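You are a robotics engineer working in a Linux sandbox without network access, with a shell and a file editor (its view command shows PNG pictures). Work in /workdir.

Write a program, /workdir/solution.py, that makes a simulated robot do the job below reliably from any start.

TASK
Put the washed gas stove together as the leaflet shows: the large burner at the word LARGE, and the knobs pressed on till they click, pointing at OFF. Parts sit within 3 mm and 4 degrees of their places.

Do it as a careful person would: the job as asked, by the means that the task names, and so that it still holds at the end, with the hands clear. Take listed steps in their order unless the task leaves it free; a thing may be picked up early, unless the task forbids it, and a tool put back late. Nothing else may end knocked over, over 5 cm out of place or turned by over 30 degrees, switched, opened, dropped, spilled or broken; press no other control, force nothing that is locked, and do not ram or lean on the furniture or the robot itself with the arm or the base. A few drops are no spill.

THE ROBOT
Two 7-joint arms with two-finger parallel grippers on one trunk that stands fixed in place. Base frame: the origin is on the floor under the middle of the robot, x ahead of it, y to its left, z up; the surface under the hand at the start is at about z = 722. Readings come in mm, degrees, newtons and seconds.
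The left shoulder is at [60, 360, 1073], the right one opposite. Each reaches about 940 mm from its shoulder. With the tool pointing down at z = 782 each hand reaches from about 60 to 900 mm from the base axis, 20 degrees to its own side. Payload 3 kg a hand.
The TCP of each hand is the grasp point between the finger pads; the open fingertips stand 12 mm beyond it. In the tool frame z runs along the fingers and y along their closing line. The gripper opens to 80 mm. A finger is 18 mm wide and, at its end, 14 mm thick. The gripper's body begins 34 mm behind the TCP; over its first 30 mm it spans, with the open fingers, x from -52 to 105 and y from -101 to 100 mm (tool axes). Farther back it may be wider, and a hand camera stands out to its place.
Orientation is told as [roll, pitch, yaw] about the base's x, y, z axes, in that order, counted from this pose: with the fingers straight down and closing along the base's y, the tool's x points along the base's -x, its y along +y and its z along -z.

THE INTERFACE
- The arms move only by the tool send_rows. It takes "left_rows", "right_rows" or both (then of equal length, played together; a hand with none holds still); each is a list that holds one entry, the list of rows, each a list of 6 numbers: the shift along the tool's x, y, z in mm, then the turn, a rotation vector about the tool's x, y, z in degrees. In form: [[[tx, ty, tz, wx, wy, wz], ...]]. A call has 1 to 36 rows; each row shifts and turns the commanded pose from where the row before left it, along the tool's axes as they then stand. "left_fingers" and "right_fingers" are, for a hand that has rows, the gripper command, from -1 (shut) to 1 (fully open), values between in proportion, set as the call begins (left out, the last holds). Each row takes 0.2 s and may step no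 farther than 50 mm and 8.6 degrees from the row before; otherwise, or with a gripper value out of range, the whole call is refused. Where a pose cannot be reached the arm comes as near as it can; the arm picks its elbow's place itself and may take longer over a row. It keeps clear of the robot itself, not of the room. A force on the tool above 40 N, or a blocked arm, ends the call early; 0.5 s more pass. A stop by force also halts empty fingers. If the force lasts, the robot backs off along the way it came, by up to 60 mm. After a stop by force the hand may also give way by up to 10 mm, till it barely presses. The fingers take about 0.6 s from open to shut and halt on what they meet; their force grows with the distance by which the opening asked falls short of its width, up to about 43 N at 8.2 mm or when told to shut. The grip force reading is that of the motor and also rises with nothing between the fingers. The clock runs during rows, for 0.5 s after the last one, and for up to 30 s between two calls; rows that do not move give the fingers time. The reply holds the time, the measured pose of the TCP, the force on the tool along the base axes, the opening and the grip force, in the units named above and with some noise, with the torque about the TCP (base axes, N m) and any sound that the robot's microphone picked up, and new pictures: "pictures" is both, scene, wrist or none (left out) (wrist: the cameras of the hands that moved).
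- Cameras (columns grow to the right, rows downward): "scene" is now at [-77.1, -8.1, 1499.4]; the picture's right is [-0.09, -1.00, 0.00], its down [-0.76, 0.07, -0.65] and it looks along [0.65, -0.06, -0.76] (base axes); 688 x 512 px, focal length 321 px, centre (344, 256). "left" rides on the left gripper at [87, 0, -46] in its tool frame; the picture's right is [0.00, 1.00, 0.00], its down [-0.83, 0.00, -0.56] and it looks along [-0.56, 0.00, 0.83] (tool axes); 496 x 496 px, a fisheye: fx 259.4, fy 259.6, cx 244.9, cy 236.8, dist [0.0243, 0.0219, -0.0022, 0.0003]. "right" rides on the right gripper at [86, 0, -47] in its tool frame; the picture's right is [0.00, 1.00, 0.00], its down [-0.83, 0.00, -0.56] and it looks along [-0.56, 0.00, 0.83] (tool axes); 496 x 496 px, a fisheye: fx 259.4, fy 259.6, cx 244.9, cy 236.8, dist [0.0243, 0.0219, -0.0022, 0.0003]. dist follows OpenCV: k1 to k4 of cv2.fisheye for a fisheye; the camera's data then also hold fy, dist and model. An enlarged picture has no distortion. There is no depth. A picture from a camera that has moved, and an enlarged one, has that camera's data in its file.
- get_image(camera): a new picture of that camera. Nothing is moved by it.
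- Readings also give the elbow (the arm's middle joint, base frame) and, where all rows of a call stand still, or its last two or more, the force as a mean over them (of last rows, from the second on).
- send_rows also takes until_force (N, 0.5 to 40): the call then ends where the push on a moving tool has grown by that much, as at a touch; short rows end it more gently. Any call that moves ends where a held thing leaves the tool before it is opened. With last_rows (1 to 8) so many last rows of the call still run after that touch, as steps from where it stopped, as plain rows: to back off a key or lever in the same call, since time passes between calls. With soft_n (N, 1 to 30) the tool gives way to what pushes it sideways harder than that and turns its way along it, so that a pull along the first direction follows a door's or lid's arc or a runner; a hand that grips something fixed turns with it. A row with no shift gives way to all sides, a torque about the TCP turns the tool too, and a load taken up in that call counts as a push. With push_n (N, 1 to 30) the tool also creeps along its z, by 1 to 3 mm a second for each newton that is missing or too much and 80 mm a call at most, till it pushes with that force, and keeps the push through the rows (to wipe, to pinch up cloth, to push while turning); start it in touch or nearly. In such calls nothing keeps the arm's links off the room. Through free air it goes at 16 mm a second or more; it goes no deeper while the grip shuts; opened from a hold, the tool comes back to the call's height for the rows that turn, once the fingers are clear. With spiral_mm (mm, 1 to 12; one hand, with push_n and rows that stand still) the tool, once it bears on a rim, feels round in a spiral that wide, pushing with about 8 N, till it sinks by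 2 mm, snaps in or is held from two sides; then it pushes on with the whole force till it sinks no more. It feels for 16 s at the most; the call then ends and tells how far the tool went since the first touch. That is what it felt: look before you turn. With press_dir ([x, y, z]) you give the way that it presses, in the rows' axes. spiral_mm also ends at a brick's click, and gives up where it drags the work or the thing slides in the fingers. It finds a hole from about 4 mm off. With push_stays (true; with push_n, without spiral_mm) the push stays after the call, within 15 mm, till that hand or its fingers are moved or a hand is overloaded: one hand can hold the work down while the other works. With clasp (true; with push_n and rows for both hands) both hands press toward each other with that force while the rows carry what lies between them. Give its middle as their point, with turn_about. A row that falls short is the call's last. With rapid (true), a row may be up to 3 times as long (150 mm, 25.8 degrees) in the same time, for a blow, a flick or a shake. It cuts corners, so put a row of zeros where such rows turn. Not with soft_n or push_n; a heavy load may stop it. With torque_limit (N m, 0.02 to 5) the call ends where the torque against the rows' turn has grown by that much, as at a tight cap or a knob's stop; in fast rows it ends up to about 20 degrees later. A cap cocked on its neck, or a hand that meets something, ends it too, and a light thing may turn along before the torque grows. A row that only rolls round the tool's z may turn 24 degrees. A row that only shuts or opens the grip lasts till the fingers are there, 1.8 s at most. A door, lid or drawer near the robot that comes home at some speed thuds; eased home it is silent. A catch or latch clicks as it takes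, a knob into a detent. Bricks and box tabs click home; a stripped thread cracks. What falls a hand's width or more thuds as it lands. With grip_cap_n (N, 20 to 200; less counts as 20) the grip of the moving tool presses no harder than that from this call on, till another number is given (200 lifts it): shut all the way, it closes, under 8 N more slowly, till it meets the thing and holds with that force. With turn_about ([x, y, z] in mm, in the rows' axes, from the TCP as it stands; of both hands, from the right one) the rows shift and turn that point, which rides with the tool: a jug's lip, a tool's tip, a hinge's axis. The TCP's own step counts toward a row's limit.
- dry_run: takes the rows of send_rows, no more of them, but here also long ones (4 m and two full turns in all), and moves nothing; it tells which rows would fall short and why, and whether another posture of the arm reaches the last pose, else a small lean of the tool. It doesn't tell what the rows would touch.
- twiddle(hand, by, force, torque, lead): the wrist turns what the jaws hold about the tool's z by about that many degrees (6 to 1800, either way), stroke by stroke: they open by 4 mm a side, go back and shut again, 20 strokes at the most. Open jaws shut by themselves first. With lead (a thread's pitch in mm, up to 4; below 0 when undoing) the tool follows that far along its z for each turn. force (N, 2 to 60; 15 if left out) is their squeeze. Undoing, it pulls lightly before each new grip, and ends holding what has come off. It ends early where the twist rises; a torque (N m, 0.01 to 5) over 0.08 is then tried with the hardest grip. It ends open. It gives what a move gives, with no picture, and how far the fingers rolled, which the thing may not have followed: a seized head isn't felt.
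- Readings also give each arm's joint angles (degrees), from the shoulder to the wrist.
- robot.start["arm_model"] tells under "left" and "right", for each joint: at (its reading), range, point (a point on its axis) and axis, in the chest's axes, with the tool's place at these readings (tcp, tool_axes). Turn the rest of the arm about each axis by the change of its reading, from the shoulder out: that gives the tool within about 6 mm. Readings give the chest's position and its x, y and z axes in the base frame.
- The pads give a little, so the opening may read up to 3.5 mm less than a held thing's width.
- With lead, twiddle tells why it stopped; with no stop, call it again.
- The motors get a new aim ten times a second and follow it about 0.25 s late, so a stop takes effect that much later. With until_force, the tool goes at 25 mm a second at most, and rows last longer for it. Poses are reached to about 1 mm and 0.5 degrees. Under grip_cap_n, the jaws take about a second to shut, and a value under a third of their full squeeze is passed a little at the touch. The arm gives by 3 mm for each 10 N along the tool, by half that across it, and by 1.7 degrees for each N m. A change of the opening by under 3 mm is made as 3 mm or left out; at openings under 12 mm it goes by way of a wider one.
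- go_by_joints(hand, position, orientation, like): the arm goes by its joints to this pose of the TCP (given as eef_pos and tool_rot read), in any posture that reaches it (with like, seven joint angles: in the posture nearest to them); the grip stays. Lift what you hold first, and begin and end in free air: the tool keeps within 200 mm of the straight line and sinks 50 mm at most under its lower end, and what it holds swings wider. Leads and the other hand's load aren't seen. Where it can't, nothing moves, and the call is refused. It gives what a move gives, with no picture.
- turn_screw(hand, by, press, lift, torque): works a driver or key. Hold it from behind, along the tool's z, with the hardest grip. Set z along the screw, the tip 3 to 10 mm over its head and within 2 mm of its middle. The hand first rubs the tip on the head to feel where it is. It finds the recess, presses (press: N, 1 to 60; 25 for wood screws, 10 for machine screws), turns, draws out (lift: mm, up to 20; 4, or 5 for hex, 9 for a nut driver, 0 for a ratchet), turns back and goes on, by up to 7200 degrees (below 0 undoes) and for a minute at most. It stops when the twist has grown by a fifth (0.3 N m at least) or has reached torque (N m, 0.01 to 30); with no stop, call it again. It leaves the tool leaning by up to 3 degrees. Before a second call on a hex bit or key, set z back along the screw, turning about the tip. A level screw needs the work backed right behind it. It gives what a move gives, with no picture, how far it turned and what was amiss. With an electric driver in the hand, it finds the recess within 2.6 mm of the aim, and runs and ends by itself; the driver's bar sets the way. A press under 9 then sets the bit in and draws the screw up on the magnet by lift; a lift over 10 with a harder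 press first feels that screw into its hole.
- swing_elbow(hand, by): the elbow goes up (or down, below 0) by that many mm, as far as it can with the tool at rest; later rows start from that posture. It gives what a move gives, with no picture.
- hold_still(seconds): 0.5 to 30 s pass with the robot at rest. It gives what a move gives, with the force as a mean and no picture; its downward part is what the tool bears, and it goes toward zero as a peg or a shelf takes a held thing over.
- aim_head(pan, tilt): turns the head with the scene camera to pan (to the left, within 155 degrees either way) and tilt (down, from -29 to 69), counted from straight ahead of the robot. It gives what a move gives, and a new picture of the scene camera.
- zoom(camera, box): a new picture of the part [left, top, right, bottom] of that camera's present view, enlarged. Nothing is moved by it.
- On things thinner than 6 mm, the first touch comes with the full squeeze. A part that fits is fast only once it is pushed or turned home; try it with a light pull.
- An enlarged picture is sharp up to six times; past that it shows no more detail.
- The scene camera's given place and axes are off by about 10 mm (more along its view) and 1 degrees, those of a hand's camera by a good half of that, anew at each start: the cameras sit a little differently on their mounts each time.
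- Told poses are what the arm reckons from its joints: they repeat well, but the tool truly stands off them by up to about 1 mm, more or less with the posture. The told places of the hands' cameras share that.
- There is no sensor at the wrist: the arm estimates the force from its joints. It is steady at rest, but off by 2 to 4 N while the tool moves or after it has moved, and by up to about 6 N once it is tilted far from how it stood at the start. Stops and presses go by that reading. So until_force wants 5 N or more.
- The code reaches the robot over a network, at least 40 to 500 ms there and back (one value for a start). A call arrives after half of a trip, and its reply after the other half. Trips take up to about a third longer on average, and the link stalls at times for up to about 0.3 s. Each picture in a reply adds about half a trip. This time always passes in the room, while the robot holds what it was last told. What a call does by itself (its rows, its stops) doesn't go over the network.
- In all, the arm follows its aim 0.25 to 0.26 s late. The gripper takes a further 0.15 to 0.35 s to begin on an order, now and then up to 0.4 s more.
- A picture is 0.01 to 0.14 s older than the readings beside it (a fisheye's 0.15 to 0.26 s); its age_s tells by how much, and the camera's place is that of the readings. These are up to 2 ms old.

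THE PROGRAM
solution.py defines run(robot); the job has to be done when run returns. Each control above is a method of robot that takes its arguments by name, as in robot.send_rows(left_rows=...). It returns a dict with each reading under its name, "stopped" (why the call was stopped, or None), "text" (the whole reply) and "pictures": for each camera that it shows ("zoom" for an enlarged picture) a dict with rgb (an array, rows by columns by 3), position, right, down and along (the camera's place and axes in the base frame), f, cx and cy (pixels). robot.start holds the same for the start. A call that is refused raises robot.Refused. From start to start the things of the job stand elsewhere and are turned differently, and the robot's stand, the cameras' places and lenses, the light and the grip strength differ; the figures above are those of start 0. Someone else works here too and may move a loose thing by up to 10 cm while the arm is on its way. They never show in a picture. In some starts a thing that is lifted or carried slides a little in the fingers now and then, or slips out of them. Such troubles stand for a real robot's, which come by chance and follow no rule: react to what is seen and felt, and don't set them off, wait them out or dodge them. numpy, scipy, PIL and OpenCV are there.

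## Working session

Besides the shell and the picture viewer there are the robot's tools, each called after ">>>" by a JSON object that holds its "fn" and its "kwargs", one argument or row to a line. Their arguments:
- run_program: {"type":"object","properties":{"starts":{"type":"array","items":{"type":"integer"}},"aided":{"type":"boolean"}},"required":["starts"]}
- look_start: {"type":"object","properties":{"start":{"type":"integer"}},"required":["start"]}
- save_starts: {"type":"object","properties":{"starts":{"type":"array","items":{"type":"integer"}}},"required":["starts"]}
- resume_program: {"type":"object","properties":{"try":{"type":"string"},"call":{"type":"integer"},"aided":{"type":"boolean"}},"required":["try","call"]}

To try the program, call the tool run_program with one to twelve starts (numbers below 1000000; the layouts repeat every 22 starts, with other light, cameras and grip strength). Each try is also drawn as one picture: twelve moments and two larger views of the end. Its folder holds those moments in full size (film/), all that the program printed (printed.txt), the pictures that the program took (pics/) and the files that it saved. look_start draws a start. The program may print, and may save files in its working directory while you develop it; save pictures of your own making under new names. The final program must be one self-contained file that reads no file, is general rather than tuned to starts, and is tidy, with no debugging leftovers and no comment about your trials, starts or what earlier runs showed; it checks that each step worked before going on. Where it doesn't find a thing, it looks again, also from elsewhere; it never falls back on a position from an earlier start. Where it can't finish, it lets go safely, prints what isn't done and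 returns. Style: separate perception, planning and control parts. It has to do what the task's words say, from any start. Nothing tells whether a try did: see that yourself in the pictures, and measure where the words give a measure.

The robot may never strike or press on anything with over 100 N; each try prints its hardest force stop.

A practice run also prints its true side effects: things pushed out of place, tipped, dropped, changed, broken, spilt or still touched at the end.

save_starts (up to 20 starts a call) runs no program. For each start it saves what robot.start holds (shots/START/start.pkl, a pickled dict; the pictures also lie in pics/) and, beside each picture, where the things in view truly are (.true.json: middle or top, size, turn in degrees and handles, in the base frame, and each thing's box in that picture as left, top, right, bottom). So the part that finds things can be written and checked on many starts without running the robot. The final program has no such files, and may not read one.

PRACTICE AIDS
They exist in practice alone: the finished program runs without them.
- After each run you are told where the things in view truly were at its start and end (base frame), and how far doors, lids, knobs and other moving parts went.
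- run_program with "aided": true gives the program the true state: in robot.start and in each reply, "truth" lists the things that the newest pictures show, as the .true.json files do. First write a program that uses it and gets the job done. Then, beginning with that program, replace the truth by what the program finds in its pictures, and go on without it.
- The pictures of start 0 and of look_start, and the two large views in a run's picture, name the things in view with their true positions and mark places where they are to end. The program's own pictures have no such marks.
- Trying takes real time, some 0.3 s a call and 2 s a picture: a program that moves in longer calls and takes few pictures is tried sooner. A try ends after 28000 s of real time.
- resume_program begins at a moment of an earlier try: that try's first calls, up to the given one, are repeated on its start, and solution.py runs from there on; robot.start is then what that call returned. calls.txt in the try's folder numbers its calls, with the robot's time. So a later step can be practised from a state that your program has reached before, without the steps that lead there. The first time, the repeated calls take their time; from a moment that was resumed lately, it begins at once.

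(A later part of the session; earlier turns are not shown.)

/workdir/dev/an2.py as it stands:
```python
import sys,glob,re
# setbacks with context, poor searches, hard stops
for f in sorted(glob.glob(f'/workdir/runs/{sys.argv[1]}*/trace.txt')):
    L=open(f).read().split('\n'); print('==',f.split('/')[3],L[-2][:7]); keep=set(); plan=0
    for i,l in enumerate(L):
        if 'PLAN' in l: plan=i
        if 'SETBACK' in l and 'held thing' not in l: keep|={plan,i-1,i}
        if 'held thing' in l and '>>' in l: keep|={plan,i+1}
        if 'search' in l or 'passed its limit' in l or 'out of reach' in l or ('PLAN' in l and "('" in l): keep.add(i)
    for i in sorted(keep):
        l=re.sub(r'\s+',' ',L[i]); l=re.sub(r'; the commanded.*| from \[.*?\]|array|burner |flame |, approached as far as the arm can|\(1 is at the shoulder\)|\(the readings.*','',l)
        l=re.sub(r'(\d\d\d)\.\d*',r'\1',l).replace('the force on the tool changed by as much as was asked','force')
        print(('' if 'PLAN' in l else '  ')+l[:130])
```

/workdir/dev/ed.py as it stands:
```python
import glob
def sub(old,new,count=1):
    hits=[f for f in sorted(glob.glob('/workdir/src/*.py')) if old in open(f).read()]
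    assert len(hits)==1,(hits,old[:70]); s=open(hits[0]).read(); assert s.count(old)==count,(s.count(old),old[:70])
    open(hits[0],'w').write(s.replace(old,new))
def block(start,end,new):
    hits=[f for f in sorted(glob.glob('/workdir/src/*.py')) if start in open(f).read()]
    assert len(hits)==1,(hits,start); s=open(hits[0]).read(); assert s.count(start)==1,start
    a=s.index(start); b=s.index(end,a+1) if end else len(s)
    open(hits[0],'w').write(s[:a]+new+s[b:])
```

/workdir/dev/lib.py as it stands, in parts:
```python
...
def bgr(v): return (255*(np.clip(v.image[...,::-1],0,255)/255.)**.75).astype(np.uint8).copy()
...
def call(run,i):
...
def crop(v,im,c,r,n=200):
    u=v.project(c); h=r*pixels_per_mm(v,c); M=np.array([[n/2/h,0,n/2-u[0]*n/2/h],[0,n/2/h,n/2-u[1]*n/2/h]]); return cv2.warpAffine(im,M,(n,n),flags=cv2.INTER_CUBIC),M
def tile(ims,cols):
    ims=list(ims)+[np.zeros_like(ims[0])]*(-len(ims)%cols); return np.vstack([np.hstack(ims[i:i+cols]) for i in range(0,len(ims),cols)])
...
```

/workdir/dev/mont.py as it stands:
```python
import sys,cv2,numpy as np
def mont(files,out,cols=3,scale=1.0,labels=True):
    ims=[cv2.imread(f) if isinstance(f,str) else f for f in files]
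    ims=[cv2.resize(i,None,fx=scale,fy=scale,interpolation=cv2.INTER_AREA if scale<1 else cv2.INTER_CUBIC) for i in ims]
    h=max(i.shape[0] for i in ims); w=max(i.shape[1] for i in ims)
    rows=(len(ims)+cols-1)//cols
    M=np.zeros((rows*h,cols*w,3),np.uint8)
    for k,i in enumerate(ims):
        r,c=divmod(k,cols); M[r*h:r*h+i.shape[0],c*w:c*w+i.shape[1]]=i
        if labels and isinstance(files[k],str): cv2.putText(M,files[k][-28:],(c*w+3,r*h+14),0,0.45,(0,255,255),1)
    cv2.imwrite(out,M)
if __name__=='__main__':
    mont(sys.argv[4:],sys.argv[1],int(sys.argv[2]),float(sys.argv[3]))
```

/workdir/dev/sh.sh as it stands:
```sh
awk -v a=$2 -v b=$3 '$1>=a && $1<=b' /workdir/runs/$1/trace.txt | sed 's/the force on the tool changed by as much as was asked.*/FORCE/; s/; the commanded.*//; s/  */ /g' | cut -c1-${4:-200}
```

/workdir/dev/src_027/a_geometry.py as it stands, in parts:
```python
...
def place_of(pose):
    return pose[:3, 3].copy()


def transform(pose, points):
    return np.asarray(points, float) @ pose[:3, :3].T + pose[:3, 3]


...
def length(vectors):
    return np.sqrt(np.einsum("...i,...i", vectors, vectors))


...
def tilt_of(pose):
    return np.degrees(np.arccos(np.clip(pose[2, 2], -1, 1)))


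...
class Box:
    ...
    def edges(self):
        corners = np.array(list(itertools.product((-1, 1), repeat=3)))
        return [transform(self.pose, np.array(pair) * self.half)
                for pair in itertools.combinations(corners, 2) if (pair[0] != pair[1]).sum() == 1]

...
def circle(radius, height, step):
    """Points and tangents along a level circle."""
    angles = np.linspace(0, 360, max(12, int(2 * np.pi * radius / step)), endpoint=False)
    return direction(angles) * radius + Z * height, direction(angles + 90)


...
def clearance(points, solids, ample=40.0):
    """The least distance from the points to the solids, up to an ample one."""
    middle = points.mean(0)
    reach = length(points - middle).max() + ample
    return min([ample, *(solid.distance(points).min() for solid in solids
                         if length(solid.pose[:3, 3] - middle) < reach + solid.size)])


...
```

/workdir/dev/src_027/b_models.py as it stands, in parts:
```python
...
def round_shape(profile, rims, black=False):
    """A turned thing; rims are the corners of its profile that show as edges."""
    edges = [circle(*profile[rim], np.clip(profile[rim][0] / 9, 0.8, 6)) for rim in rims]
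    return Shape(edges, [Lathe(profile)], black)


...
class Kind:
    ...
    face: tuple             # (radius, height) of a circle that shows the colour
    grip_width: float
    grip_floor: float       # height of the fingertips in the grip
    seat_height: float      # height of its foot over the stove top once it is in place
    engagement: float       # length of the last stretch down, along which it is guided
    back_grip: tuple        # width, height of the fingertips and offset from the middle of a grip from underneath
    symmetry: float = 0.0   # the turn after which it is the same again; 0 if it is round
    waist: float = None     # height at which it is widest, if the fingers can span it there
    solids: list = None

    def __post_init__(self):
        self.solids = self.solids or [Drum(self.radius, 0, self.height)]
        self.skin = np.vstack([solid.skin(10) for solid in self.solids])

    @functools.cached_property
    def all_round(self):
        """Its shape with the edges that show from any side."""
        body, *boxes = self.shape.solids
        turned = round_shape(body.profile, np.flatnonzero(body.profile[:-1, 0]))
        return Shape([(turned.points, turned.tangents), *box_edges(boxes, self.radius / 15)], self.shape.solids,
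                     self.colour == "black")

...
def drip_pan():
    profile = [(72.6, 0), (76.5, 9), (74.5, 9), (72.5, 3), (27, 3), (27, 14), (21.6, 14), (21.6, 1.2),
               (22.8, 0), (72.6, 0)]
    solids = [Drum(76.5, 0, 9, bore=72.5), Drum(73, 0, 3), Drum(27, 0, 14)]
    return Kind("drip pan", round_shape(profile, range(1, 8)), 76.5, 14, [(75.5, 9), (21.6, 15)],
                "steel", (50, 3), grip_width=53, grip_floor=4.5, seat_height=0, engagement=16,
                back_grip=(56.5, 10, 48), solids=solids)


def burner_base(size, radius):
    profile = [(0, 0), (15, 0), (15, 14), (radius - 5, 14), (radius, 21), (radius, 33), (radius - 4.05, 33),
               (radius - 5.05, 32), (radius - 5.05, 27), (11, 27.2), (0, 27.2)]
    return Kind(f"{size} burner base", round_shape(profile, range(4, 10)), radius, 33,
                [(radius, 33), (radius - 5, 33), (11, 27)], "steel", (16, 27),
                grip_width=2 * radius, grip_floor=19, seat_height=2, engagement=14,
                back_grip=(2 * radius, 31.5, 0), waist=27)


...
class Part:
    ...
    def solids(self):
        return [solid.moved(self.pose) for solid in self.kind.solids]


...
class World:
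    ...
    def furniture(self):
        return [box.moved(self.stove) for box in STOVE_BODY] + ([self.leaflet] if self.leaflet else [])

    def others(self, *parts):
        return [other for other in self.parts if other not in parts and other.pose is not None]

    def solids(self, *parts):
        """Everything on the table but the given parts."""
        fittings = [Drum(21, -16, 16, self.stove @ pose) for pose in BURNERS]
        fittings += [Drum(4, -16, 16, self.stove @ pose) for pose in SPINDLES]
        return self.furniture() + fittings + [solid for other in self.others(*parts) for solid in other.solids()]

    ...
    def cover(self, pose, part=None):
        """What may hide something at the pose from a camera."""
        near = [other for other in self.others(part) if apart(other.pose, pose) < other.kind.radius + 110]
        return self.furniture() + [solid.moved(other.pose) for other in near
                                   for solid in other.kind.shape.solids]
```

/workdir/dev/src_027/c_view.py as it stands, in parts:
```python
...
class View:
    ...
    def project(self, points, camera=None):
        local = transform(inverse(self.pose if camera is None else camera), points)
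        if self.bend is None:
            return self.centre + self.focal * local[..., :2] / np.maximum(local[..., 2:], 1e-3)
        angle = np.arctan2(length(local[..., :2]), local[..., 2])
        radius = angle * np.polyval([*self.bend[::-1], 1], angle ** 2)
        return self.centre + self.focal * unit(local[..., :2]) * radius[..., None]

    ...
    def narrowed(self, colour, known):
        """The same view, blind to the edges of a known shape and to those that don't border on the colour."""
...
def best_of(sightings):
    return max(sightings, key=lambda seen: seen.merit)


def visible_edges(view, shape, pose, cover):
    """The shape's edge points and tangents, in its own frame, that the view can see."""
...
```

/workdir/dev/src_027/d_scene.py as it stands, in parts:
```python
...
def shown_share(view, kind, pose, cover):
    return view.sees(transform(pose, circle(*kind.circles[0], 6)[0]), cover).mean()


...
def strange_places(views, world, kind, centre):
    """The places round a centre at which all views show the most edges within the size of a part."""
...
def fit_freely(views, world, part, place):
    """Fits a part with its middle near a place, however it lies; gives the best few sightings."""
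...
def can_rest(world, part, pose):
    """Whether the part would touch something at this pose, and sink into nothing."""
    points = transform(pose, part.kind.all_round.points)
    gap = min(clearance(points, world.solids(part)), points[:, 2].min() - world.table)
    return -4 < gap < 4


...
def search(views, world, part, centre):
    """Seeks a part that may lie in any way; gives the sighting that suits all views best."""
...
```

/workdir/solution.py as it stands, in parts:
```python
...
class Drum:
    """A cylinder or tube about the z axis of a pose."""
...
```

```bash
cd /workdir/dev && python an2.py 027_start19 | head -70; head -30 ../runs/027_start19/trace.txt | cut -c1-200
```

```text
== 027_start19 3643.6 
   223 #4 search drip pan 0.50+0.29 at [407 275 742] tilt 178
   294 #7 search drip pan 0.47+0.46 at [410 276 742] tilt 178
   330 #8 search drip pan 0.49+0.29 at [407 275 742] tilt 178
   357 #9 search drip pan 0.53+0.41 at [1064 335 765] tilt 32
   395 #10 search drip pan 0.33+0.05 at [892 330 740] tilt 13
   434 #11 search drip pan 0.51+0.24 at [627 26.9 843] tilt 42
   478 #12 search drip pan 0.41+0.10 at [379 87.3 826] tilt 128
   529 #13 search drip pan 0.00+0.00 at [ 753 -174 727 ] tilt 0
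   555 #14 search drip pan 0.58+0.24 at [ 731 -393 777] tilt 154
   593 #15 search drip pan 0.53+0.31 at [ 901 -727 766] tilt 30
   634 #16 search drip pan 0.64+0.31 at [ 742 -1098 752] tilt 22
   670 #17 search drip pan 0.34+0.21 at [ 561 -477 772] tilt 36
   738 #23 search drip pan 0.47+0.31 at [407 275 741] tilt 178
   823 #26 search drip pan 0.51+0.46 at [410 275 742] tilt 178
   855 #27 search drip pan 0.51+0.31 at [407 275 742] tilt 178
   891 #28 search drip pan 0.35+0.20 at [894 328 724] tilt 0
   932 #29 search drip pan 0.34+0.24 at [818 -78.5 802] tilt 0
   975 #30 search drip pan 0.22+0.06 at [ 679 -207 854] tilt 120
   999 #31 search drip pan 0.68+0.24 at [ 730 -389 768] tilt 27
  1037 #32 search drip pan 0.64+0.30 at [ 902 -743 763] tilt 30
  1079 #33 search drip pan 0.21+0.14 at [ 765 -620 725] tilt 0
  1118 #34 search drip pan 0.33+0.21 at [ 561 -478 772] tilt 36
1146 PLAN left drip pan [901 327 727 ] pitch 24 cost 76 middle burner
  1194 #40 search drip pan 0.52+0.32 at [407 275 742] tilt 178
  1268 #43 search drip pan 0.50+0.45 at [410 275 742] tilt 178
  1297 #44 search drip pan 0.49+0.30 at [408 275 742] tilt 178
  1329 #45 search drip pan 0.37+0.18 at [872 481 790] tilt 63
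  1369 #46 search drip pan 0.47+0.23 at [628 25. 842 ] tilt 42
  1407 #47 search drip pan 0.30+0.07 at [ 683 -180 857] tilt 119
  1433 #48 search drip pan 0.53+0.25 at [ 733 -392 776] tilt 154
  1470 #49 search drip pan 0.59+0.29 at [ 903 -739 764] tilt 31
  1511 #50 search drip pan 0.43+0.21 at [ 755 -1108 760] tilt 158
  1549 #51 search drip pan 0.38+0.20 at [ 560 -478 773] tilt 36
  1549 SETBACK no drip pan is in sight and within reach
  1599 #54 search drip pan 0.48+0.31 at [408 275 742] tilt 178
  1672 #57 search drip pan 0.49+0.46 at [410 275 742] tilt 178
  1703 #58 search drip pan 0.48+0.30 at [407 275 742] tilt 179
  1735 #59 search drip pan 0.29+0.14 at [855 454 772] tilt 37
  1777 #60 search drip pan 0.50+0.24 at [629 26.4 841] tilt 42
  1820 #61 search drip pan 0.62+0.44 at [410 274 741] tilt 179
  1855 #62 search drip pan 0.49+0.30 at [407 275 742] tilt 178
  1893 #63 search drip pan 0.33+0.06 at [ 685 -177 858] tilt 119
  1917 #64 search drip pan 0.51+0.30 at [ 718 -381 770] tilt 31
  1953 #65 search drip pan 0.61+0.27 at [ 903 -734 776] tilt 146
  1991 #66 search drip pan 0.53+0.25 at [ 746 -1097 764] tilt 158
  2027 #67 search drip pan 0.41+0.20 at [ 560 -478 773] tilt 37
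  2027 SETBACK no drip pan is in sight and within reach
  2082 #70 search drip pan 0.49+0.30 at [407 275 742] tilt 178
  2154 #73 search drip pan 0.48+0.46 at [410 276 742] tilt 179
  2187 #74 search drip pan 0.48+0.28 at [407 275 742] tilt 178
  2220 #75 search drip pan 0.54+0.42 at [1061 321 765] tilt 31
  2257 #76 search drip pan 0.23+0.12 at [874 452 778] tilt 46
  2288 #77 search drip pan 0.35+0.21 at [815 -78.9 804 ] tilt 0
  2327 #78 search drip pan 0.34+0.06 at [ 684 -178 858] tilt 119
  2352 #79 search drip pan 0.60+0.24 at [ 731 -393 777] tilt 154
  2389 #80 search drip pan 0.66+0.21 at [ 903 -736 777] tilt 145
  2429 #81 search drip pan 0.56+0.31 at [ 739 -1091 756] tilt 22
  2465 #82 search drip pan 0.36+0.21 at [ 559 -478 773] tilt 36
  2465 SETBACK no drip pan is in sight and within reach
  2583 #88 search small base 0.64+0.42 at [589 275 759] tilt 179
  2789 #102 search small ring 0.67+0.53 at [446 -64.7 815] tilt 180
  2964 #116 search large cap 1.00+0.78 at [ 507 -653 742] tilt 180
2964 PLAN right large cap [ 507 -653 742] pitch 180 cost 1 ('pass', ([ 520 , 0. , 1000]))
  3176 #133 search pan support 0.75+0.62 at [709 255 788] tilt 180
3203 PLAN right pan support [ 765 -619 727 ] pitch 0 cost 2 middle burner
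  3216 #135 fit_resting pan support 0.15+0.03 [-1.1 3.9 0.5][ 0.1 -0.3 0.1]
  3216 SETBACK the pan support is no longer where it was seen
  3245 #138 search pan support 0.93+0.80 at [ 792 -667 726 ] tilt 0
  3400 #152 search knob 0.92+0.71 at [617 455 756] tilt 175
 107.6 #0 take_stock 18 seen; lost [] moved []
 136.9 #1 take_stock 2 seen; lost [] moved []
 140.5 PLAN FLIP drip pan left
 143.8 #2 fit_resting drip pan 0.88+0.56 [-0.1  0.   0.5][-0.  -0.3 -0. ]
 153.6 UNWIND left 10.6 [   6.   18.   12.  132.  104.   78. -134.] None
 153.6 #3 fit_held 0.85+0.49 [ 0.3 -0.4 -0.4][-0.3 -0.1  0. ]
 162.1 UNWIND right 77.7 [-26.  11.  21. 134.  83.  90. -40.] None
 168.7 MEET left [520.   16.8 985.2] 53.2 [-0.8 -2.2 -0.7] [   6.   18.   12.  132.  104.   78. -134.]
 168.7 MEET right [ 532.5   -1.2 1031.1] 55.4 [ 1.2 -3.8  5.2] [-11.  16.  32. 130. 102.  72. -41.]
 175.8 UNWIND left 0.2 [ 10.  -4.   8. 137.   1.  47. -56.] None
 185.8 UNWIND right 32.0 [ 39.  10.  -2. 112.   1.  58.  52.] None
 223.7 #4 search drip pan 0.50+0.29 at [407.9 275.7 742.4] from [407.6 274.  727. ] tilt 178
 250.9 #5 take_stock 10 seen; lost ['drip pan'] moved []
 273.9 #6 take_stock 12 seen; lost ['drip pan'] moved []
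 294.8 #7 search drip pan 0.47+0.46 at [410.2 276.  742.7] from [550.3 343.  727. ] tilt 178
 330.1 #8 search drip pan 0.49+0.29 at [407.9 275.2 742.5] from [410.2 276.  727. ] tilt 178
 357.6 #9 search drip pan 0.53+0.41 at [1064.7  335.3  765.2] from [827.  300.1 727. ] tilt 32
 395.0 #10 search drip pan 0.33+0.05 at [892.9 330.2 740.4] from [1064.7  335.3  727. ] tilt 13
 434.2 #11 search drip pan 0.51+0.24 at [627.4  26.9 843.4] from [ 476.7 -131.3  799. ] tilt 42
 478.7 #12 search drip pan 0.41+0.10 at [379.9  87.3 826.8] from [627.4  26.9 799. ] tilt 128
 513.0 UNWIND left 57.0 [-70. -25.   0. 144.   0.  61. -70.] None
 529.4 #13 search drip pan 0.00+0.00 at [ 753.4 -174.2  727. ] from [ 753.4 -174.2  727. ] tilt 0
 555.6 #14 search drip pan 0.58+0.24 at [ 731.6 -393.3  777.8] from [ 403.2 -605.7  727. ] tilt 154
 593.2 #15 search drip pan 0.53+0.31 at [ 901.8 -727.6  766.1] from [ 731.6 -393.3  727. ] tilt 30
 634.1 #16 search drip pan 0.64+0.31 at [  742.1 -1098.3   752.9] from [ 901.8 -727.6  727. ] tilt 22
 670.9 #17 search drip pan 0.34+0.21 at [ 561.3 -477.4  772.2] from [ 679.9 -648.6  727. ] tilt 36
 699.5 PLAN left drip pan [635.9 257.4 727. ] pitch 0 cost 11 left burner
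 706.3 #18 take_stock 4 seen; lost ['drip pan'] moved []
 712.8 #19 fit_resting drip pan 0.90+0.60 [-0.3 -0.1  0.4][ 0.1 -0.1  0. ]
 718.9 #20 fit_held 0.84+0.65 [ 0.   0.1 -0. ][-0.1 -0.   0. ]
```

View /workdir/runs/027_start19/film.png

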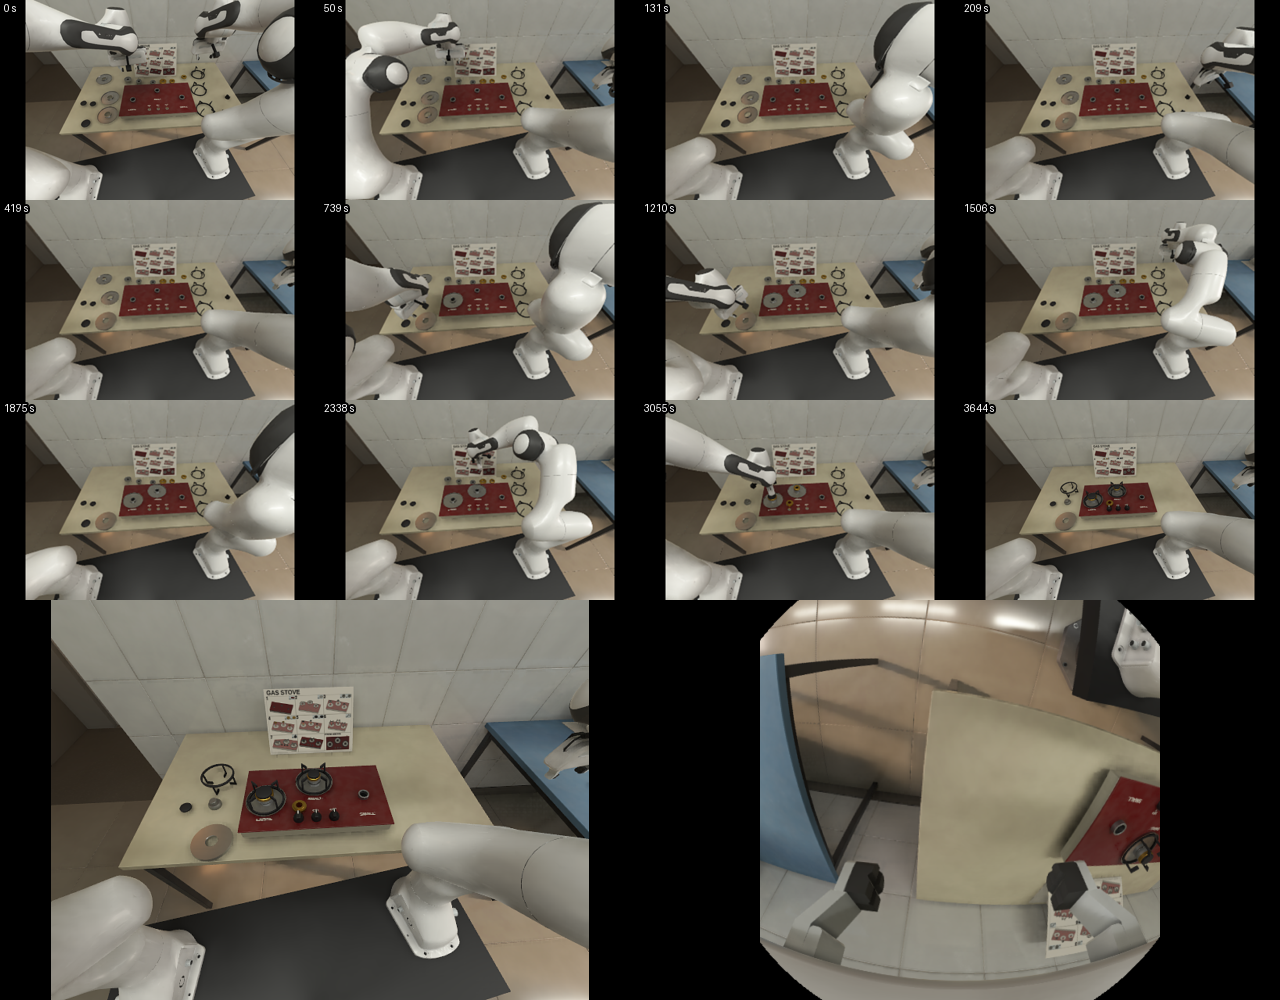

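```bash
cd /workdir/dev && python an2.py 027_start41 | grep -v "search drip pan" | head -70; python an2.py 027_start16
```

```text
== 027_start41 5266.6 
 259 PLAN right drip pan [406 274 735] pitch 180 cost 3 ('pass', ([520 , 0. , 973]))
   278 at [452, 288, 861] [-1.8, 0.8, 107] F [1.3, 0.2, -1.2] o 0.0 [ 51. 52. 12. 71. -13. 58. -42.]
 352 PLAN right drip pan [420 277 734] pitch 180 cost 2 ('pass', ([520 , 0. , 976]))
   635 #28 search small base 0.72+0.57 at [589 275 752] tilt 180
 635 PLAN left small base [589 275 752] pitch 180 cost 12 ('pass', ([520 , 0. , 962]))
 840 PLAN FLIP small ring right
   847 at [754, -459, 870] [0.0, -0.1, 36.6] F [0.6, -1.5, -1.3] o 0.0 [ 12. 43. -24. 89. 21. 52. -56.]
   886 #52 search small ring 0.80+0.71 at [ 751 -454 720] tilt 0
1035 PLAN FLIP small cap left
  1088 at [588, -329, 817] [0.0, -0.3, 60.1] F [-0.1, -1.9, -0.7] o 34.3 [ 11. 23. -7. 131 7. 26. -62.]
  1104 #77 search small cap 0.93+0.55 at [ 588 -329 808] tilt 179
1104 PLAN right small cap [ 588 -329 808] pitch 180 cost 20 ('pass', ([ 520 , 0. , 1002]))
1211 PLAN left small cap [617 468 719] pitch 0 cost 11 middle burner
  1230 at [590, 166, 887] [-0.1, -0.1, -60.4] F [-0.9, -2.6, 1.1] o 0.0 [ 22. 18. -2. 124 2. 38. -42.]
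  1274 #91 search small cap 1.00+0.79 at [577 186 735] tilt 179
1274 PLAN left small cap [577 186 735] pitch 151 cost 1185 ('tip', ([544, 374, 743]))
  1319 #93 search small cap 1.00+0.91 at [578 375 719] tilt 0
  1445 #102 search pan support 0.80+0.68 at [583 429 781] tilt 180
1445 PLAN left pan support [583 429 781] pitch 180 cost 1 ('pass', ([ 520 , 0. , 1036]))
  1473 at [603, 284, 1019] [0.2, -0.3, -49.2] F [-0.4, -1.8, -0.1] o 0.0 [ 19. 3. -11. 123 1. 54. -42.]
  1547 #107 search pan support 0.83+0.70 at [591 353 782 ] tilt 180
1547 PLAN left pan support [591 353 782 ] pitch 180 cost 0 ('pass', ([ 520 , 0. , 1043]))
1626 PLAN right pan support [507 58.7 794] pitch 0 cost 14 left burner
  1637 at [544, 85.7, 921] [-0.2, 0.1, 36.3] F [2.1, -0.5, -0.6] o 0.0 [ 38. 29. 6. 101 -4. 50. 9.]
  1668 #116 search pan support 0.79+0.62 at [507 59.1 794] tilt 0
  1862 #134 search knob 0.86+0.70 at [584 428 749] tilt 179
1862 PLAN left knob [584 428 749] pitch 180 cost 3 ('pass', ([ 520, 0., 1012]))
  1934 at [501, 290, 811] [0.0, -0.2, 104] F [1.6, -1.5, 0.9] o 0.0 [ 46. 67. 19. 53. -19. 63. -42.]
  1980 #145 search knob 0.43+0.17 at [472 170 799 ] tilt 145
  2069 #148 search knob 0.38+0.18 at [575 167 777] tilt 73
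  2119 #149 search knob 0.52+0.28 at [644 154 769] tilt 45
  2167 #150 search knob 0.62+0.09 at [953 42.1 805] tilt 91
  2217 #151 search knob 0.44+0.16 at [969 29.5 792] tilt 146
  2269 #152 search knob 0.45+0.37 at [ 199 -128 734] tilt 58
  2315 #153 search knob 0.37+0.12 at [ 183 -104 733] tilt 52
  2367 #154 search knob 0.00+0.00 at [ 753 -173 719] tilt 0
  2417 #155 search knob 0.60+0.28 at [ 194 -477 735] tilt 61
  2465 #156 search knob 0.46+0.14 at [ 265 -811 747] tilt 130
  2516 #157 search knob 0.42+0.24 at [ 690 -861 735] tilt 61
  2612 #163 search knob 0.47+0.16 at [449 177 766] tilt 37
  2704 #166 search knob 0.33+0.21 at [743 527 735] tilt 65
  2754 #167 search knob 0.54+0.15 at [906 46.3 767] tilt 42
  2805 #168 search knob 0.53+0.35 at [ 169 -118 741] tilt 123
  2852 #169 search knob 0.39+0.25 at [133 122 737] tilt 70
  2908 #170 search knob 0.48+0.21 at [ 812 -319 795 ] tilt 124
  2958 #171 search knob 0.51+0.30 at [ 397 -816 734] tilt 58
  3005 #172 search knob 0.39+0.27 at [ 604 -1136 740] tilt 77
  3056 #173 search knob 0.67+0.19 at [ 986 -411 737] tilt 84
  3109 #174 search knob 0.42+0.05 at [ 941 -452 754] tilt 26
3109 PLAN right knob [ 245 -681 719] pitch 0 cost 6 left spindle
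  3205 #180 search knob 0.50+0.23 at [475 179 769] tilt 40
  3253 #181 search knob 0.27+0.11 at [504 170 778] tilt 0
  3344 #184 search knob 0.39+0.16 at [568 169 776] tilt 71
  3396 #185 search knob 0.56+0.26 at [973 23.7 782] tilt 31
  3448 #186 search knob 0.45+0.15 at [972 26.2 790] tilt 146
  3501 #187 search knob 0.65+0.26 at [ 150 -256 731] tilt 41
  3548 #188 search knob 0.36+0.19 at [ 177 -143 730] tilt 43
  3599 #189 search knob 0.42+0.21 at [ 813 -320 793] tilt 123
  3648 #190 search knob 0.62+0.25 at [ 195 -477 737] tilt 61
  3696 #191 search knob 0.49+0.26 at [ 260 -797 732] tilt 60
  3744 #192 search knob 0.66+0.42 at [ 455 -1098 729] tilt 33
  3793 #193 search knob 0.61+0.10 at [1003 -421 750 ] tilt 158
  3846 #194 search knob 0.38+0.09 at [ 816 -337 796] tilt 106
  3846 SETBACK no knob is in sight and within reach
  3929 #203 search knob 0.39+0.18 at [453 182 773] tilt 55
  4020 #206 search knob 0.35+0.21 at [741 527 736] tilt 65
  4070 #207 search knob 0.44+0.27 at [971 23.8 784] tilt 30
  4122 #208 search knob 0.00+0.00 at [971 23.8 719] tilt 0
  4179 #209 search knob 0.47+0.39 at [ 197 -127 733 ] tilt 58
== 027_start16 1637.6 
   322 #19 search large base 0.64+0.52 at [ 568 -461 743] tilt 179
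 322 PLAN right large base [ 568 -461 743] pitch 180 cost 16 ('pass', ([520 , 0. , 954]))
   583 #41 search small ring 0.78+0.61 at [584 451 726] tilt 179
 583 PLAN left small ring [584 451 726] pitch 180 cost 1 ('pass', ([520 , 0. , 973]))
   823 #63 search small cap 0.79+0.60 at [440 3.9 800] tilt 170
 835 PLAN right small cap [440 3.9 800] pitch 170 cost 30 ('pass', ([520 , 0. , 985]))
  1088 #85 search pan support 0.74+0.56 at [583 451 772] tilt 180
1088 PLAN left pan support [583 451 772] pitch 180 cost 1 ('pass', ([520 , 0. , 993]))
  1362 #108 search knob 0.70+0.46 at [580 268 812] tilt 177
1362 PLAN left knob [580 268 812] pitch 180 cost 7 ('pass', ([ 520 , 0. , 1003]))
```

```bash
cd /workdir/dev && bash sh.sh 027_start41 1860 1985 220; echo; bash sh.sh 027_start41 1060 1105 220; grep -n "1934\|193[0-9]\.\|192[0-9]\." ../runs/027_start41/calls.txt | cut -c1-300 | head
```

```text
1862.2 #134 search knob 0.86+0.70 at [584.7 428.7 749.3] from [583.8 429.2 719.9] tilt 179
1862.2 PLAN left knob [584.7 428.7 749.3] pitch 180 cost 3 ('pass', array([ 520., 0., 1012.]))
1883.2 #135 fit_resting knob 0.65+0.65 [ 0.5 -0.4 0.2][-0.5 -0.2 0.4]
1893.9 UNWIND left 7.5 [ 6. 15. 15. 132. 105. 76. -132.] None
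1893.9 #136 fit_held 0.76+0.64 [-0.1 -0.5 -0. ][ 0. 0. -0.]
1901.1 UNWIND right 22.5 [-26. 12. 17. 136. 80. 92. -28.] None
1903.7 #137 ridge_turn 1.4
1909.0 MEET left [ 520.3 -0.2 1012.1] 38.1 [-0.9 -1.6 0.2] [ 6. 15. 15. 132. 105. 76. -132.]
1909.0 MEET right [ 519.7 -28.4 1012.1] 11.2 [ 3.2 0.1 -2. ] [-11. 14. 29. 134. 101. 74. -30.]
1916.1 UNWIND left 2.3 [ 19. -6. 1. 134. -0. 51. -54.] None
1926.0 UNWIND right 28.9 [ 32. 7. 4. 119. -0. 54. 65.] None
1931.3 #138 fit_held 0.97+0.74 [ 1. 0.2 -0. ][-0. 0. -0.2]
1934.2 >> heard: thud
1934.2 >> stopped in row 10 (right hand): the held thing left the tool
1934.2 at [501.8, 290.8, 811.7] [0.0, -0.2, 104.8] F [1.6, -1.5, 0.9] o 0.0 [ 46. 67. 19. 53. -19. 63. -42.]
1934.2 SETBACK the right arm was stopped (stopped in row 10 (right hand): the held thing left the tool
1935.6 >> heard: thud, thud
1943.5 #139 fit_resting pan support 0.70+0.58 [0.4 0.2 0.3][-0.2 -0.1 0.1]
1947.5 #140 fit_resting pan support 0.69+0.59 [0.1 0.2 0.1][-0.2 -0.1 -0.1]
1950.2 #141 fit_resting pan support 0.78+0.63 [-1.3 0.5 -0.3][-0.2 -0.1 -0.1]
1953.6 #142 fit_resting small burner cap 0.84+0.77 [ 1.4 -0.5 0.7][0.4 1.4 0. ]
1956.3 #143 fit_resting small burner cap 0.65+0.65 [-1.1 -0.1 0.1][ 0.2 -0.3 -0. ]
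1958.9 #144 fit_resting large burner cap 0.70+0.55 [-0.2 -0.4 -0.1][0. 0.1 0. ]
1980.7 #145 search knob 0.43+0.17 at [472.1 170.8 799. ] from [501.2 289.3 719.9] tilt 145

1065.0 MEET left [ 520.1 20.5 1017.3] 44.9 [-2.8 -0.3 -0.8] [ 5. 13. 13. 133. 104. 78. -129.]
1065.0 MEET right [ 520.2 2.9 1017.7] 44.5 [ 2.8 0.8 -2.4] [-12. 16. 34. 131. 103. 71. -44.]
1072.1 UNWIND left 0.2 [ 16. -7. 2. 136. 0. 52. -54.] None
1082.0 UNWIND right 34.1 [ 36. 10. 3. 114. -1. 56. 54.] None
1088.6 >> stopped in row 14 (right hand): the held thing left the tool
1088.6 at [588.1, -329.8, 817.0] [0.0, -0.3, 60.1] F [-0.1, -1.9, -0.7] o 34.3 [ 11. 23. -7. 131. 7. 26. -62.]
1104.4 #77 search small burner cap 0.93+0.55 at [ 588.6 -329.3 808.3] from [ 587.5 -330.5 791.9] tilt 179
1104.4 PLAN right small burner cap [ 588.6 -329.3 808.3] pitch 180 cost 20 ('pass', array([ 520. , 0. , 1002.1]))
814:814 1921.2 s send_rows
815:815 1922.6 s send_rows
816:816 1926.0 s go_by_joints
817:817 1931.3 s send_rows
818:818 1931.4 s get_image
819:819 1934.2 s send_rows
820:820 1935.6 s send_rows
821:821 1937.5 s send_rows
822:822 1937.6 s dry_run
```

View /workdir/runs/027_start41/film.png

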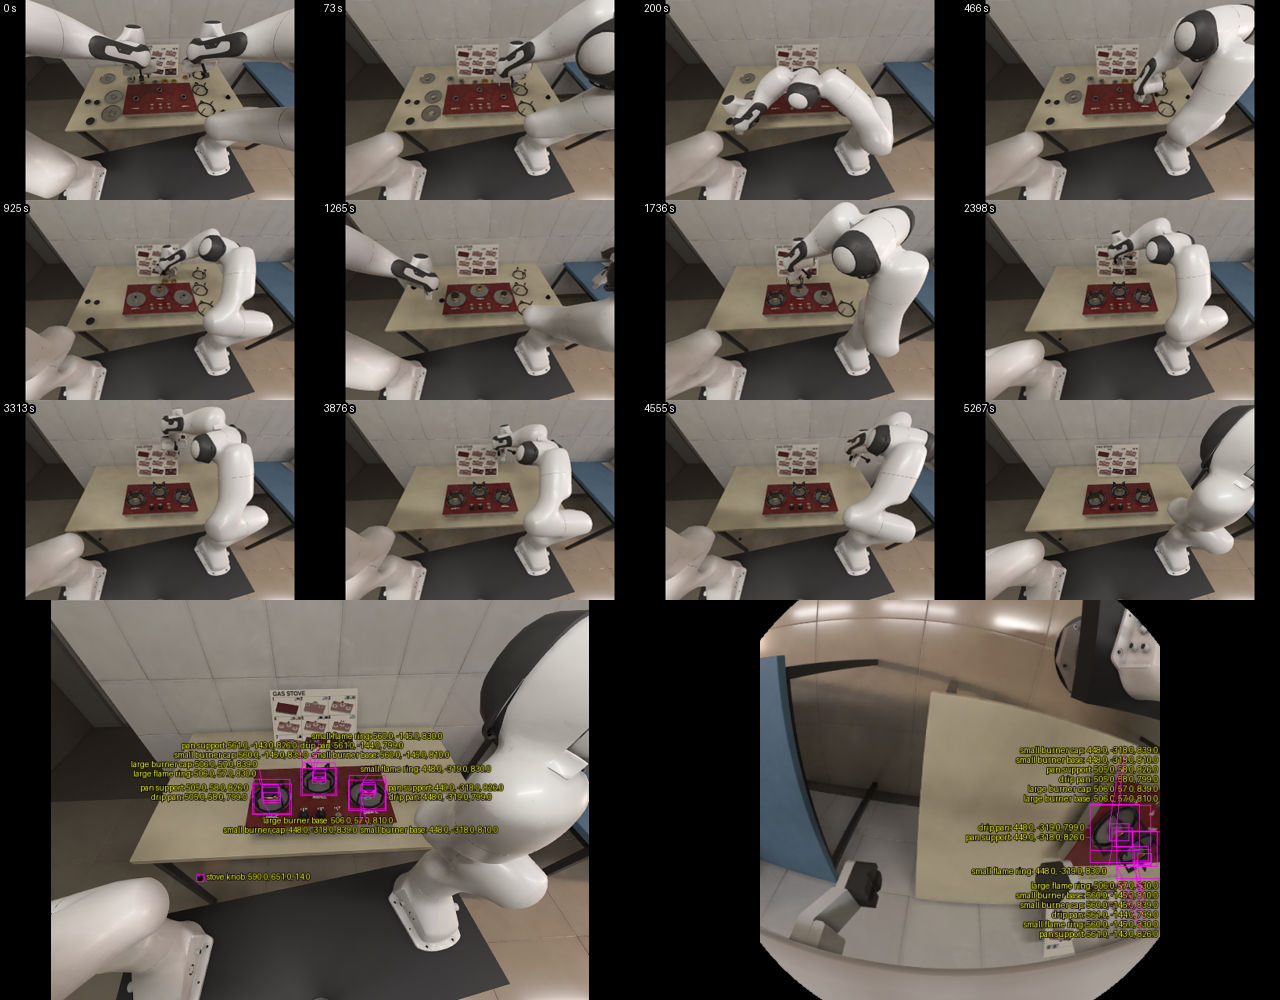

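```bash
cd /workdir/dev && cat cases.py && cat > q1.py <<'E'
from lib import *
ims=[]
for run,i in (('027_start19',4),('026_start20',21)):
    V,W,p,c=call(run,i)
    s=search(V,W,p,c); print(s.agreement,s.clarity,place_of(s.pose),tilt_of(s.pose))
    cc=place_of(s.pose) if run[2]=='7' else np.array([749,304,747.])
    N=narrowed(V,W,p)
    for v,n in zip(V,N):
        im,M=crop(v,bgr(v),cc,p.kind.radius*1.3+20,250)
        e=np.clip(length(n.edges(1))*255,0,255).astype(np.uint8); e=np.dstack([e,e,(n.tint*80).astype(np.uint8)])
        e,_=crop(v,e,cc,p.kind.radius*1.3+20,250)
        for u in v.project(transform(s.pose,visible_edges(v,p.kind.all_round,s.pose,[])[0])): cv2.circle(e,tuple((M@[*u,1]).round().astype(int)),0,(0,0,255),-1)
        ims+=[im,e]
cv2.imwrite('v.png',tile(ims,6))
E
python q1.py
```

```text
from lib import *
out=[]
import os
old=pickle.load(open('cases.pkl','rb')) if os.path.exists('cases.pkl') else {}
for f in sorted(glob.glob(f'/workdir/runs/{sys.argv[1]}*/calls.pkl')):
    run=f.split('/')[3]
    for i,c in enumerate(pickle.load(open(f,'rb'))):
        if c[0]=='search': old[f"{run.replace('start','')[1:]}:{i}"]=c
pickle.dump(old,open('cases.pkl','wb')); print(len(old))
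0.4962025316455696 0.2855841397120357 [407.91 275.68 742.44] 178.23712964383515
0.6007462686567164 0.34452657980011675 [821.01 184.71 793.27] 133.80843101390468
```

View /workdir/dev/v.png

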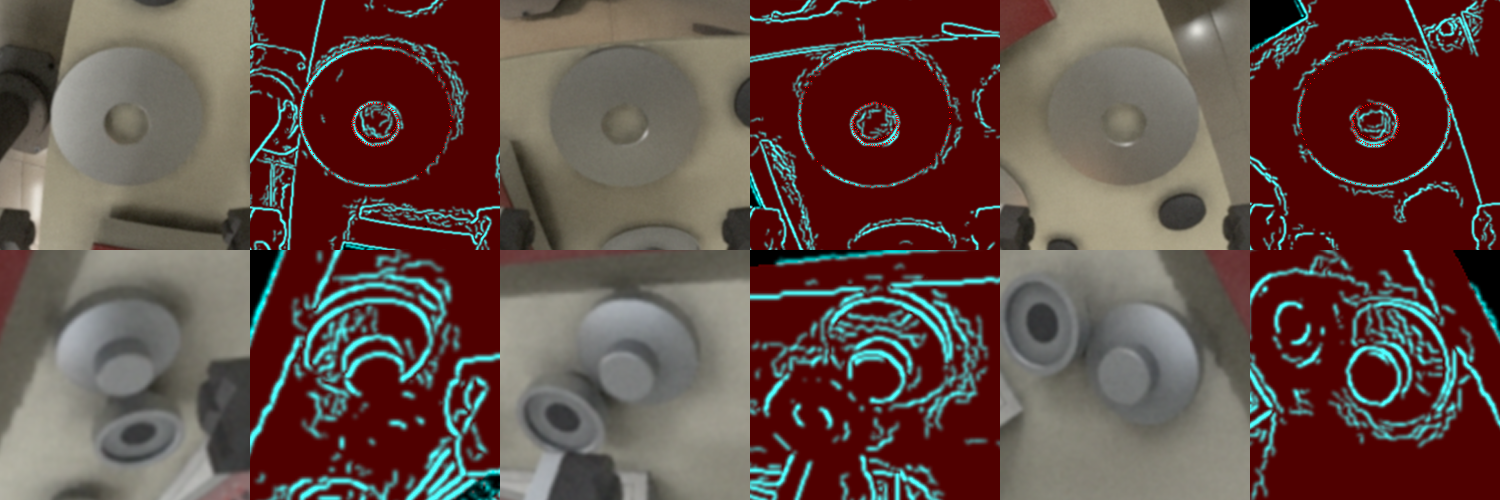

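```bash
cd /workdir/dev && python cases.py 027 && python - <<'E'
from ed import *
sub("""    solids: list = None

    def __post_init__""","""    blunt: tuple = ()       # corners of its profile that don't show as edges
    solids: list = None

    def __post_init__""")
sub("turned = round_shape(body.profile, np.flatnonzero(body.profile[:-1, 0]))","turned = round_shape(body.profile, np.setdiff1d(np.flatnonzero(body.profile[:-1, 0]), self.blunt))")
sub("back_grip=(56.5, 10, 48), solids=solids)","back_grip=(56.5, 10, 48), blunt=(0, 8), solids=solids)")
sub("back_grip=(2 * radius, 31.5, 0), waist=27)","back_grip=(2 * radius, 31.5, 0), waist=27, blunt=(3,))")
E
cat why.py; timeout 550 python t2.py 26_20:21 26_20:22 26_20:25 26_20:26 27_19:4 27_19:7 27_19:88 27_41:28 27_16:19 24_18:131
```

```text
329
from lib import *
def why(world,hand,tool,opening,obstacles,own):
    spare = min(spare_reach(hand, raised(tool, by)) for by in (0, 140))
    sideways = abs(np.cross(direction(bearing(hand, place_of(tool))), tool[:3, 2])[2])
    tips = transform(tool, finger_skin(opening)); body = transform(tool, HAND_SKIN)
    return f"sp{spare:.0f} sw{sideways:.2f} tw{twist(hand,tool):.0f} f{clearance(tips, obstacles, 10):.0f} b{clearance(body, obstacles + own, 20):.0f} a{clearance(forearm_of(hand, tool), obstacles, ARM_RADIUS + 20) - ARM_RADIUS:.0f}"
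def world_at(run,t):
    C=pickle.load(open(f'/workdir/runs/{run}/calls.pkl','rb'))
    i=max(i for i,c in enumerate(C) if c[1]<t and c[0] in('fit_resting','take_stock','search'))
    return call(run,i)[1]
ok 0 of 10 []
24_18:131 knob 0.60+0.26 tilt 162 err 6 ttilt 180 d 1 64s
26_20:21 base 0.44+0.38 tilt 32 ? 25s
26_20:22 base 0.33+0.10 tilt 0 ? 17s
26_20:25 base 0.44+0.23 tilt 65 ? 25s
26_20:26 base 0.64+0.24 tilt 149 ? 20s
27_16:19 base 0.82+0.68 tilt 179 ? 4s
27_19:4 pan 0.57+0.30 tilt 179 ? 13s
27_19:7 pan 0.46+0.42 tilt 176 ? 18s
27_19:88 base 0.73+0.50 tilt 179 ? 23s
27_41:28 base 0.77+0.61 tilt 180 ? 5s
```

```bash
cd /workdir/dev && cat > q1.py <<'E'
from lib import *
ims=[]
for run,i,cc in (('027_start19',4,np.array([408,275,735.])),('026_start20',21,np.array([749,304,735.]))):
    V,W,p,c=call(run,i); N=narrowed(V,W,p)
    print('table',W.table,'places',[q.round() for q in itertools.islice(strange_places(N,W,p.kind,c),7)])
    F=list(fit_freely(N,W,p,cc))
    for s in F: print(f'{s.agreement:.2f} {s.clarity:.2f}',place_of(s.pose),round(tilt_of(s.pose)),can_rest(W,p,s.pose),[round(shown_share(v,p.kind,s.pose,W.cover(s.pose,p)),2) for v in N])
    s=best_of(F)
    for v,n in zip(V,N):
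        im,M=crop(v,bgr(v),cc,p.kind.radius*1.2+10,480)
        for u in v.project(transform(s.pose,visible_edges(v,p.kind.all_round,s.pose,[])[0])): cv2.circle(im,tuple((M@[*u,1]).round().astype(int)),1,(0,0,255),-1)
        ims+=[im]
cv2.imwrite('v.png',tile(ims,3))
E
python q1.py
```

```text
table 727.0473906110304 places [array([405., 277., 742.]), array([390., 163., 817.]), array([735., 178., 767.]), array([591., 601., 742.]), array([564., 508., 767.]), array([666., 121., 817.])]
0.30 0.25 [408.42 274.81 729.19] 0 True [1.0, 1.0, 1.0]
0.56 0.29 [408.88 274.53 740.05] 180 True [1.0, 1.0, 1.0]
0.56 0.29 [408.8  274.73 740.09] 179 True [1.0, 1.0, 1.0]
0.32 0.21 [408.9  274.52 727.78] 2 True [1.0, 1.0, 1.0]
0.31 0.14 [409.25 274.83 734.33] 12 False [1.0, 1.0, 1.0]
0.40 0.15 [409.03 280.06 748.22] 149 False [1.0, 1.0, 1.0]
0.27 0.06 [411.96 244.79 792.95] 52 False [1.0, 1.0, 0.97]
table 716.4975398852869 places [array([744., 317., 731.]), array([936., 386., 781.]), array([984., 395., 756.]), array([1032.,  404.,  731.]), array([717., 320., 781.]), array([780., 230., 781.]), array([828., 203., 731.])]
0.35 0.18 [745.81 314.6  704.87] 0 False [1.0, 1.0, 1.0]
0.82 0.53 [749.8  304.13 747.62] 178 False [1.0, 1.0, 0.97]
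0.82 0.53 [749.72 304.21 747.77] 178 False [1.0, 1.0, 0.97]
0.54 0.31 [747.22 304.32 747.6 ] 161 False [0.91, 0.89, 0.83]
0.33 0.13 [753.3  299.62 707.75] 23 False [1.0, 1.0, 1.0]
0.36 0.16 [754.12 298.84 726.  ] 45 True [1.0, 1.0, 1.0]
0.34 0.15 [762.89 301.78 726.57] 58 False [1.0, 1.0, 1.0]
```

View /workdir/dev/v.png

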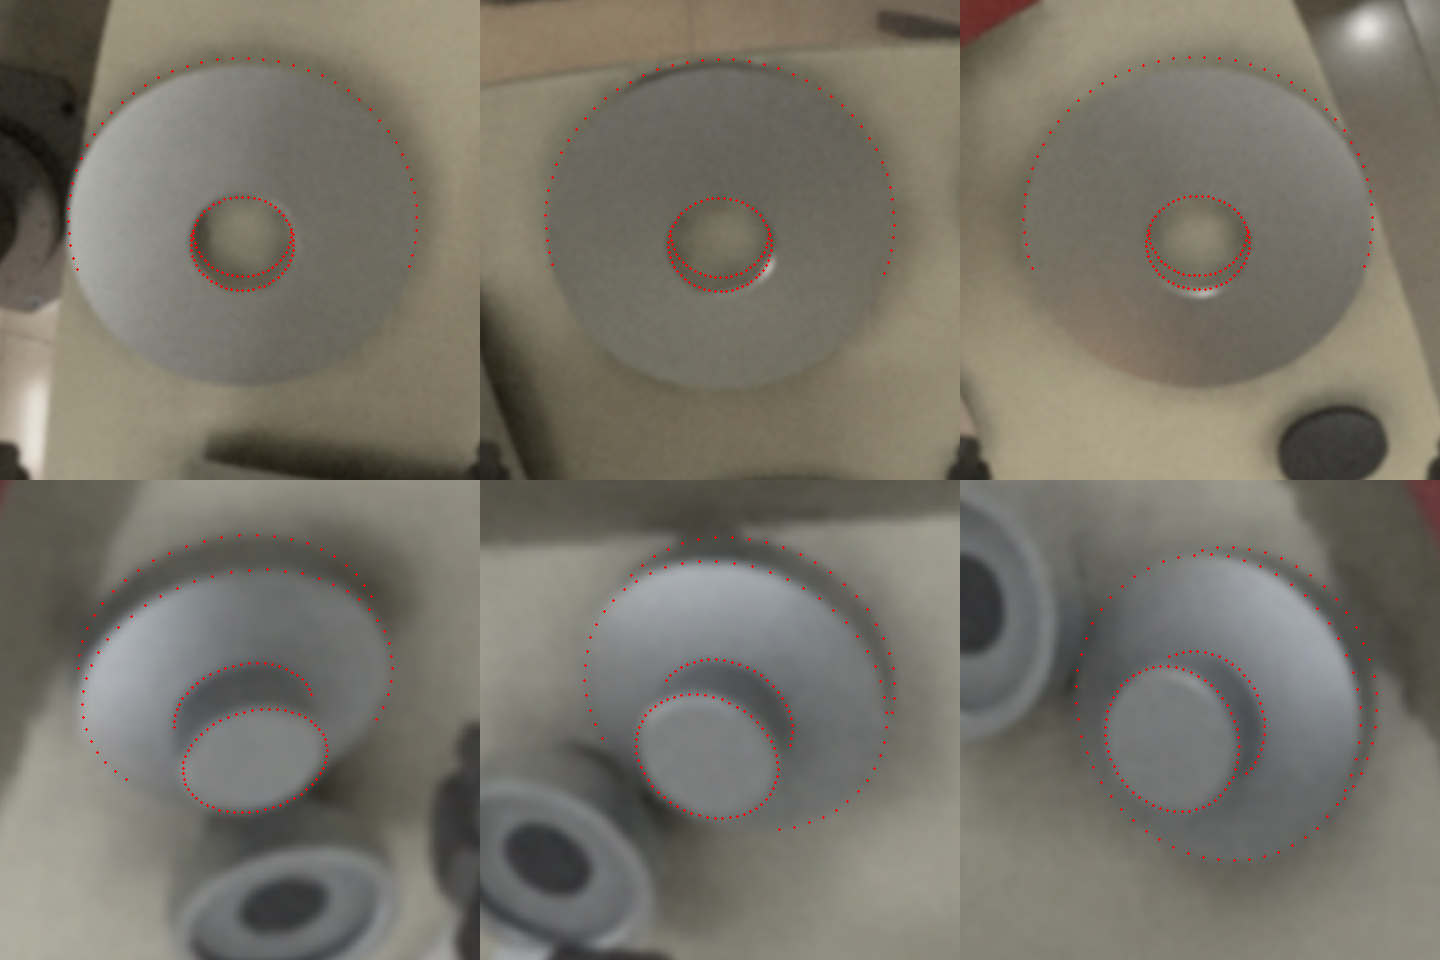

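```bash
cd /workdir/dev && python - <<'E'
from ed import *
sub("blunt=(0, 8)","blunt=(8,)")
E
cat > q1.py <<'E'
from lib import *
for run,i,cc in (('027_start19',4,np.array([408,275,735.])),('026_start20',21,np.array([749,304,735.]))):
    V,W,p,c=call(run,i); N=narrowed(V,W,p)
    s=best_of(fit_freely(N,W,p,cc)); print(s.agreement,s.clarity,place_of(s.pose))
    pts=transform(s.pose,p.kind.all_round.points)
    print(pts[:,2].min()-W.table, clearance(pts,W.furniture()),[(o.kind.name,place_of(o.pose),o.lost,clearance(pts,o.solids())) for o in W.others(p) if clearance(pts,o.solids())<20])
E
python q1.py
```

```text
0.5024077046548957 0.29467822004936023 [407.77 274.78 742.43]
0.6034712097700776 38.971434032130134 []
0.8230088495575221 0.5309889192166524 [749.8  304.13 747.62]
-2.8302655425002285 40.0 [('small burner base', array([783.44, 266.43, 716.5 ]), False, -10.486133988248834)]
```

```bash
cd /workdir/dev && python - <<'E'
from ed import *
sub("back_grip=(2 * radius, 31.5, 0), waist=27, blunt=(3,))","back_grip=(2 * radius, 31.5, 0), waist=27, blunt=(3,), solids=[Drum(15, 0, 17), Drum(radius, 17, 33)])")
E
timeout 300 python t2.py 26_20:21 26_20:22; cd /workdir; cat src/*.py dev/trace.py > solution.py; python -c "import solution"
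```

```text
ok 0 of 2 []
26_20:21 base 0.83+0.53 tilt 178 ? 5s
26_20:22 base 0.74+0.54 tilt 179 ? 16s
```

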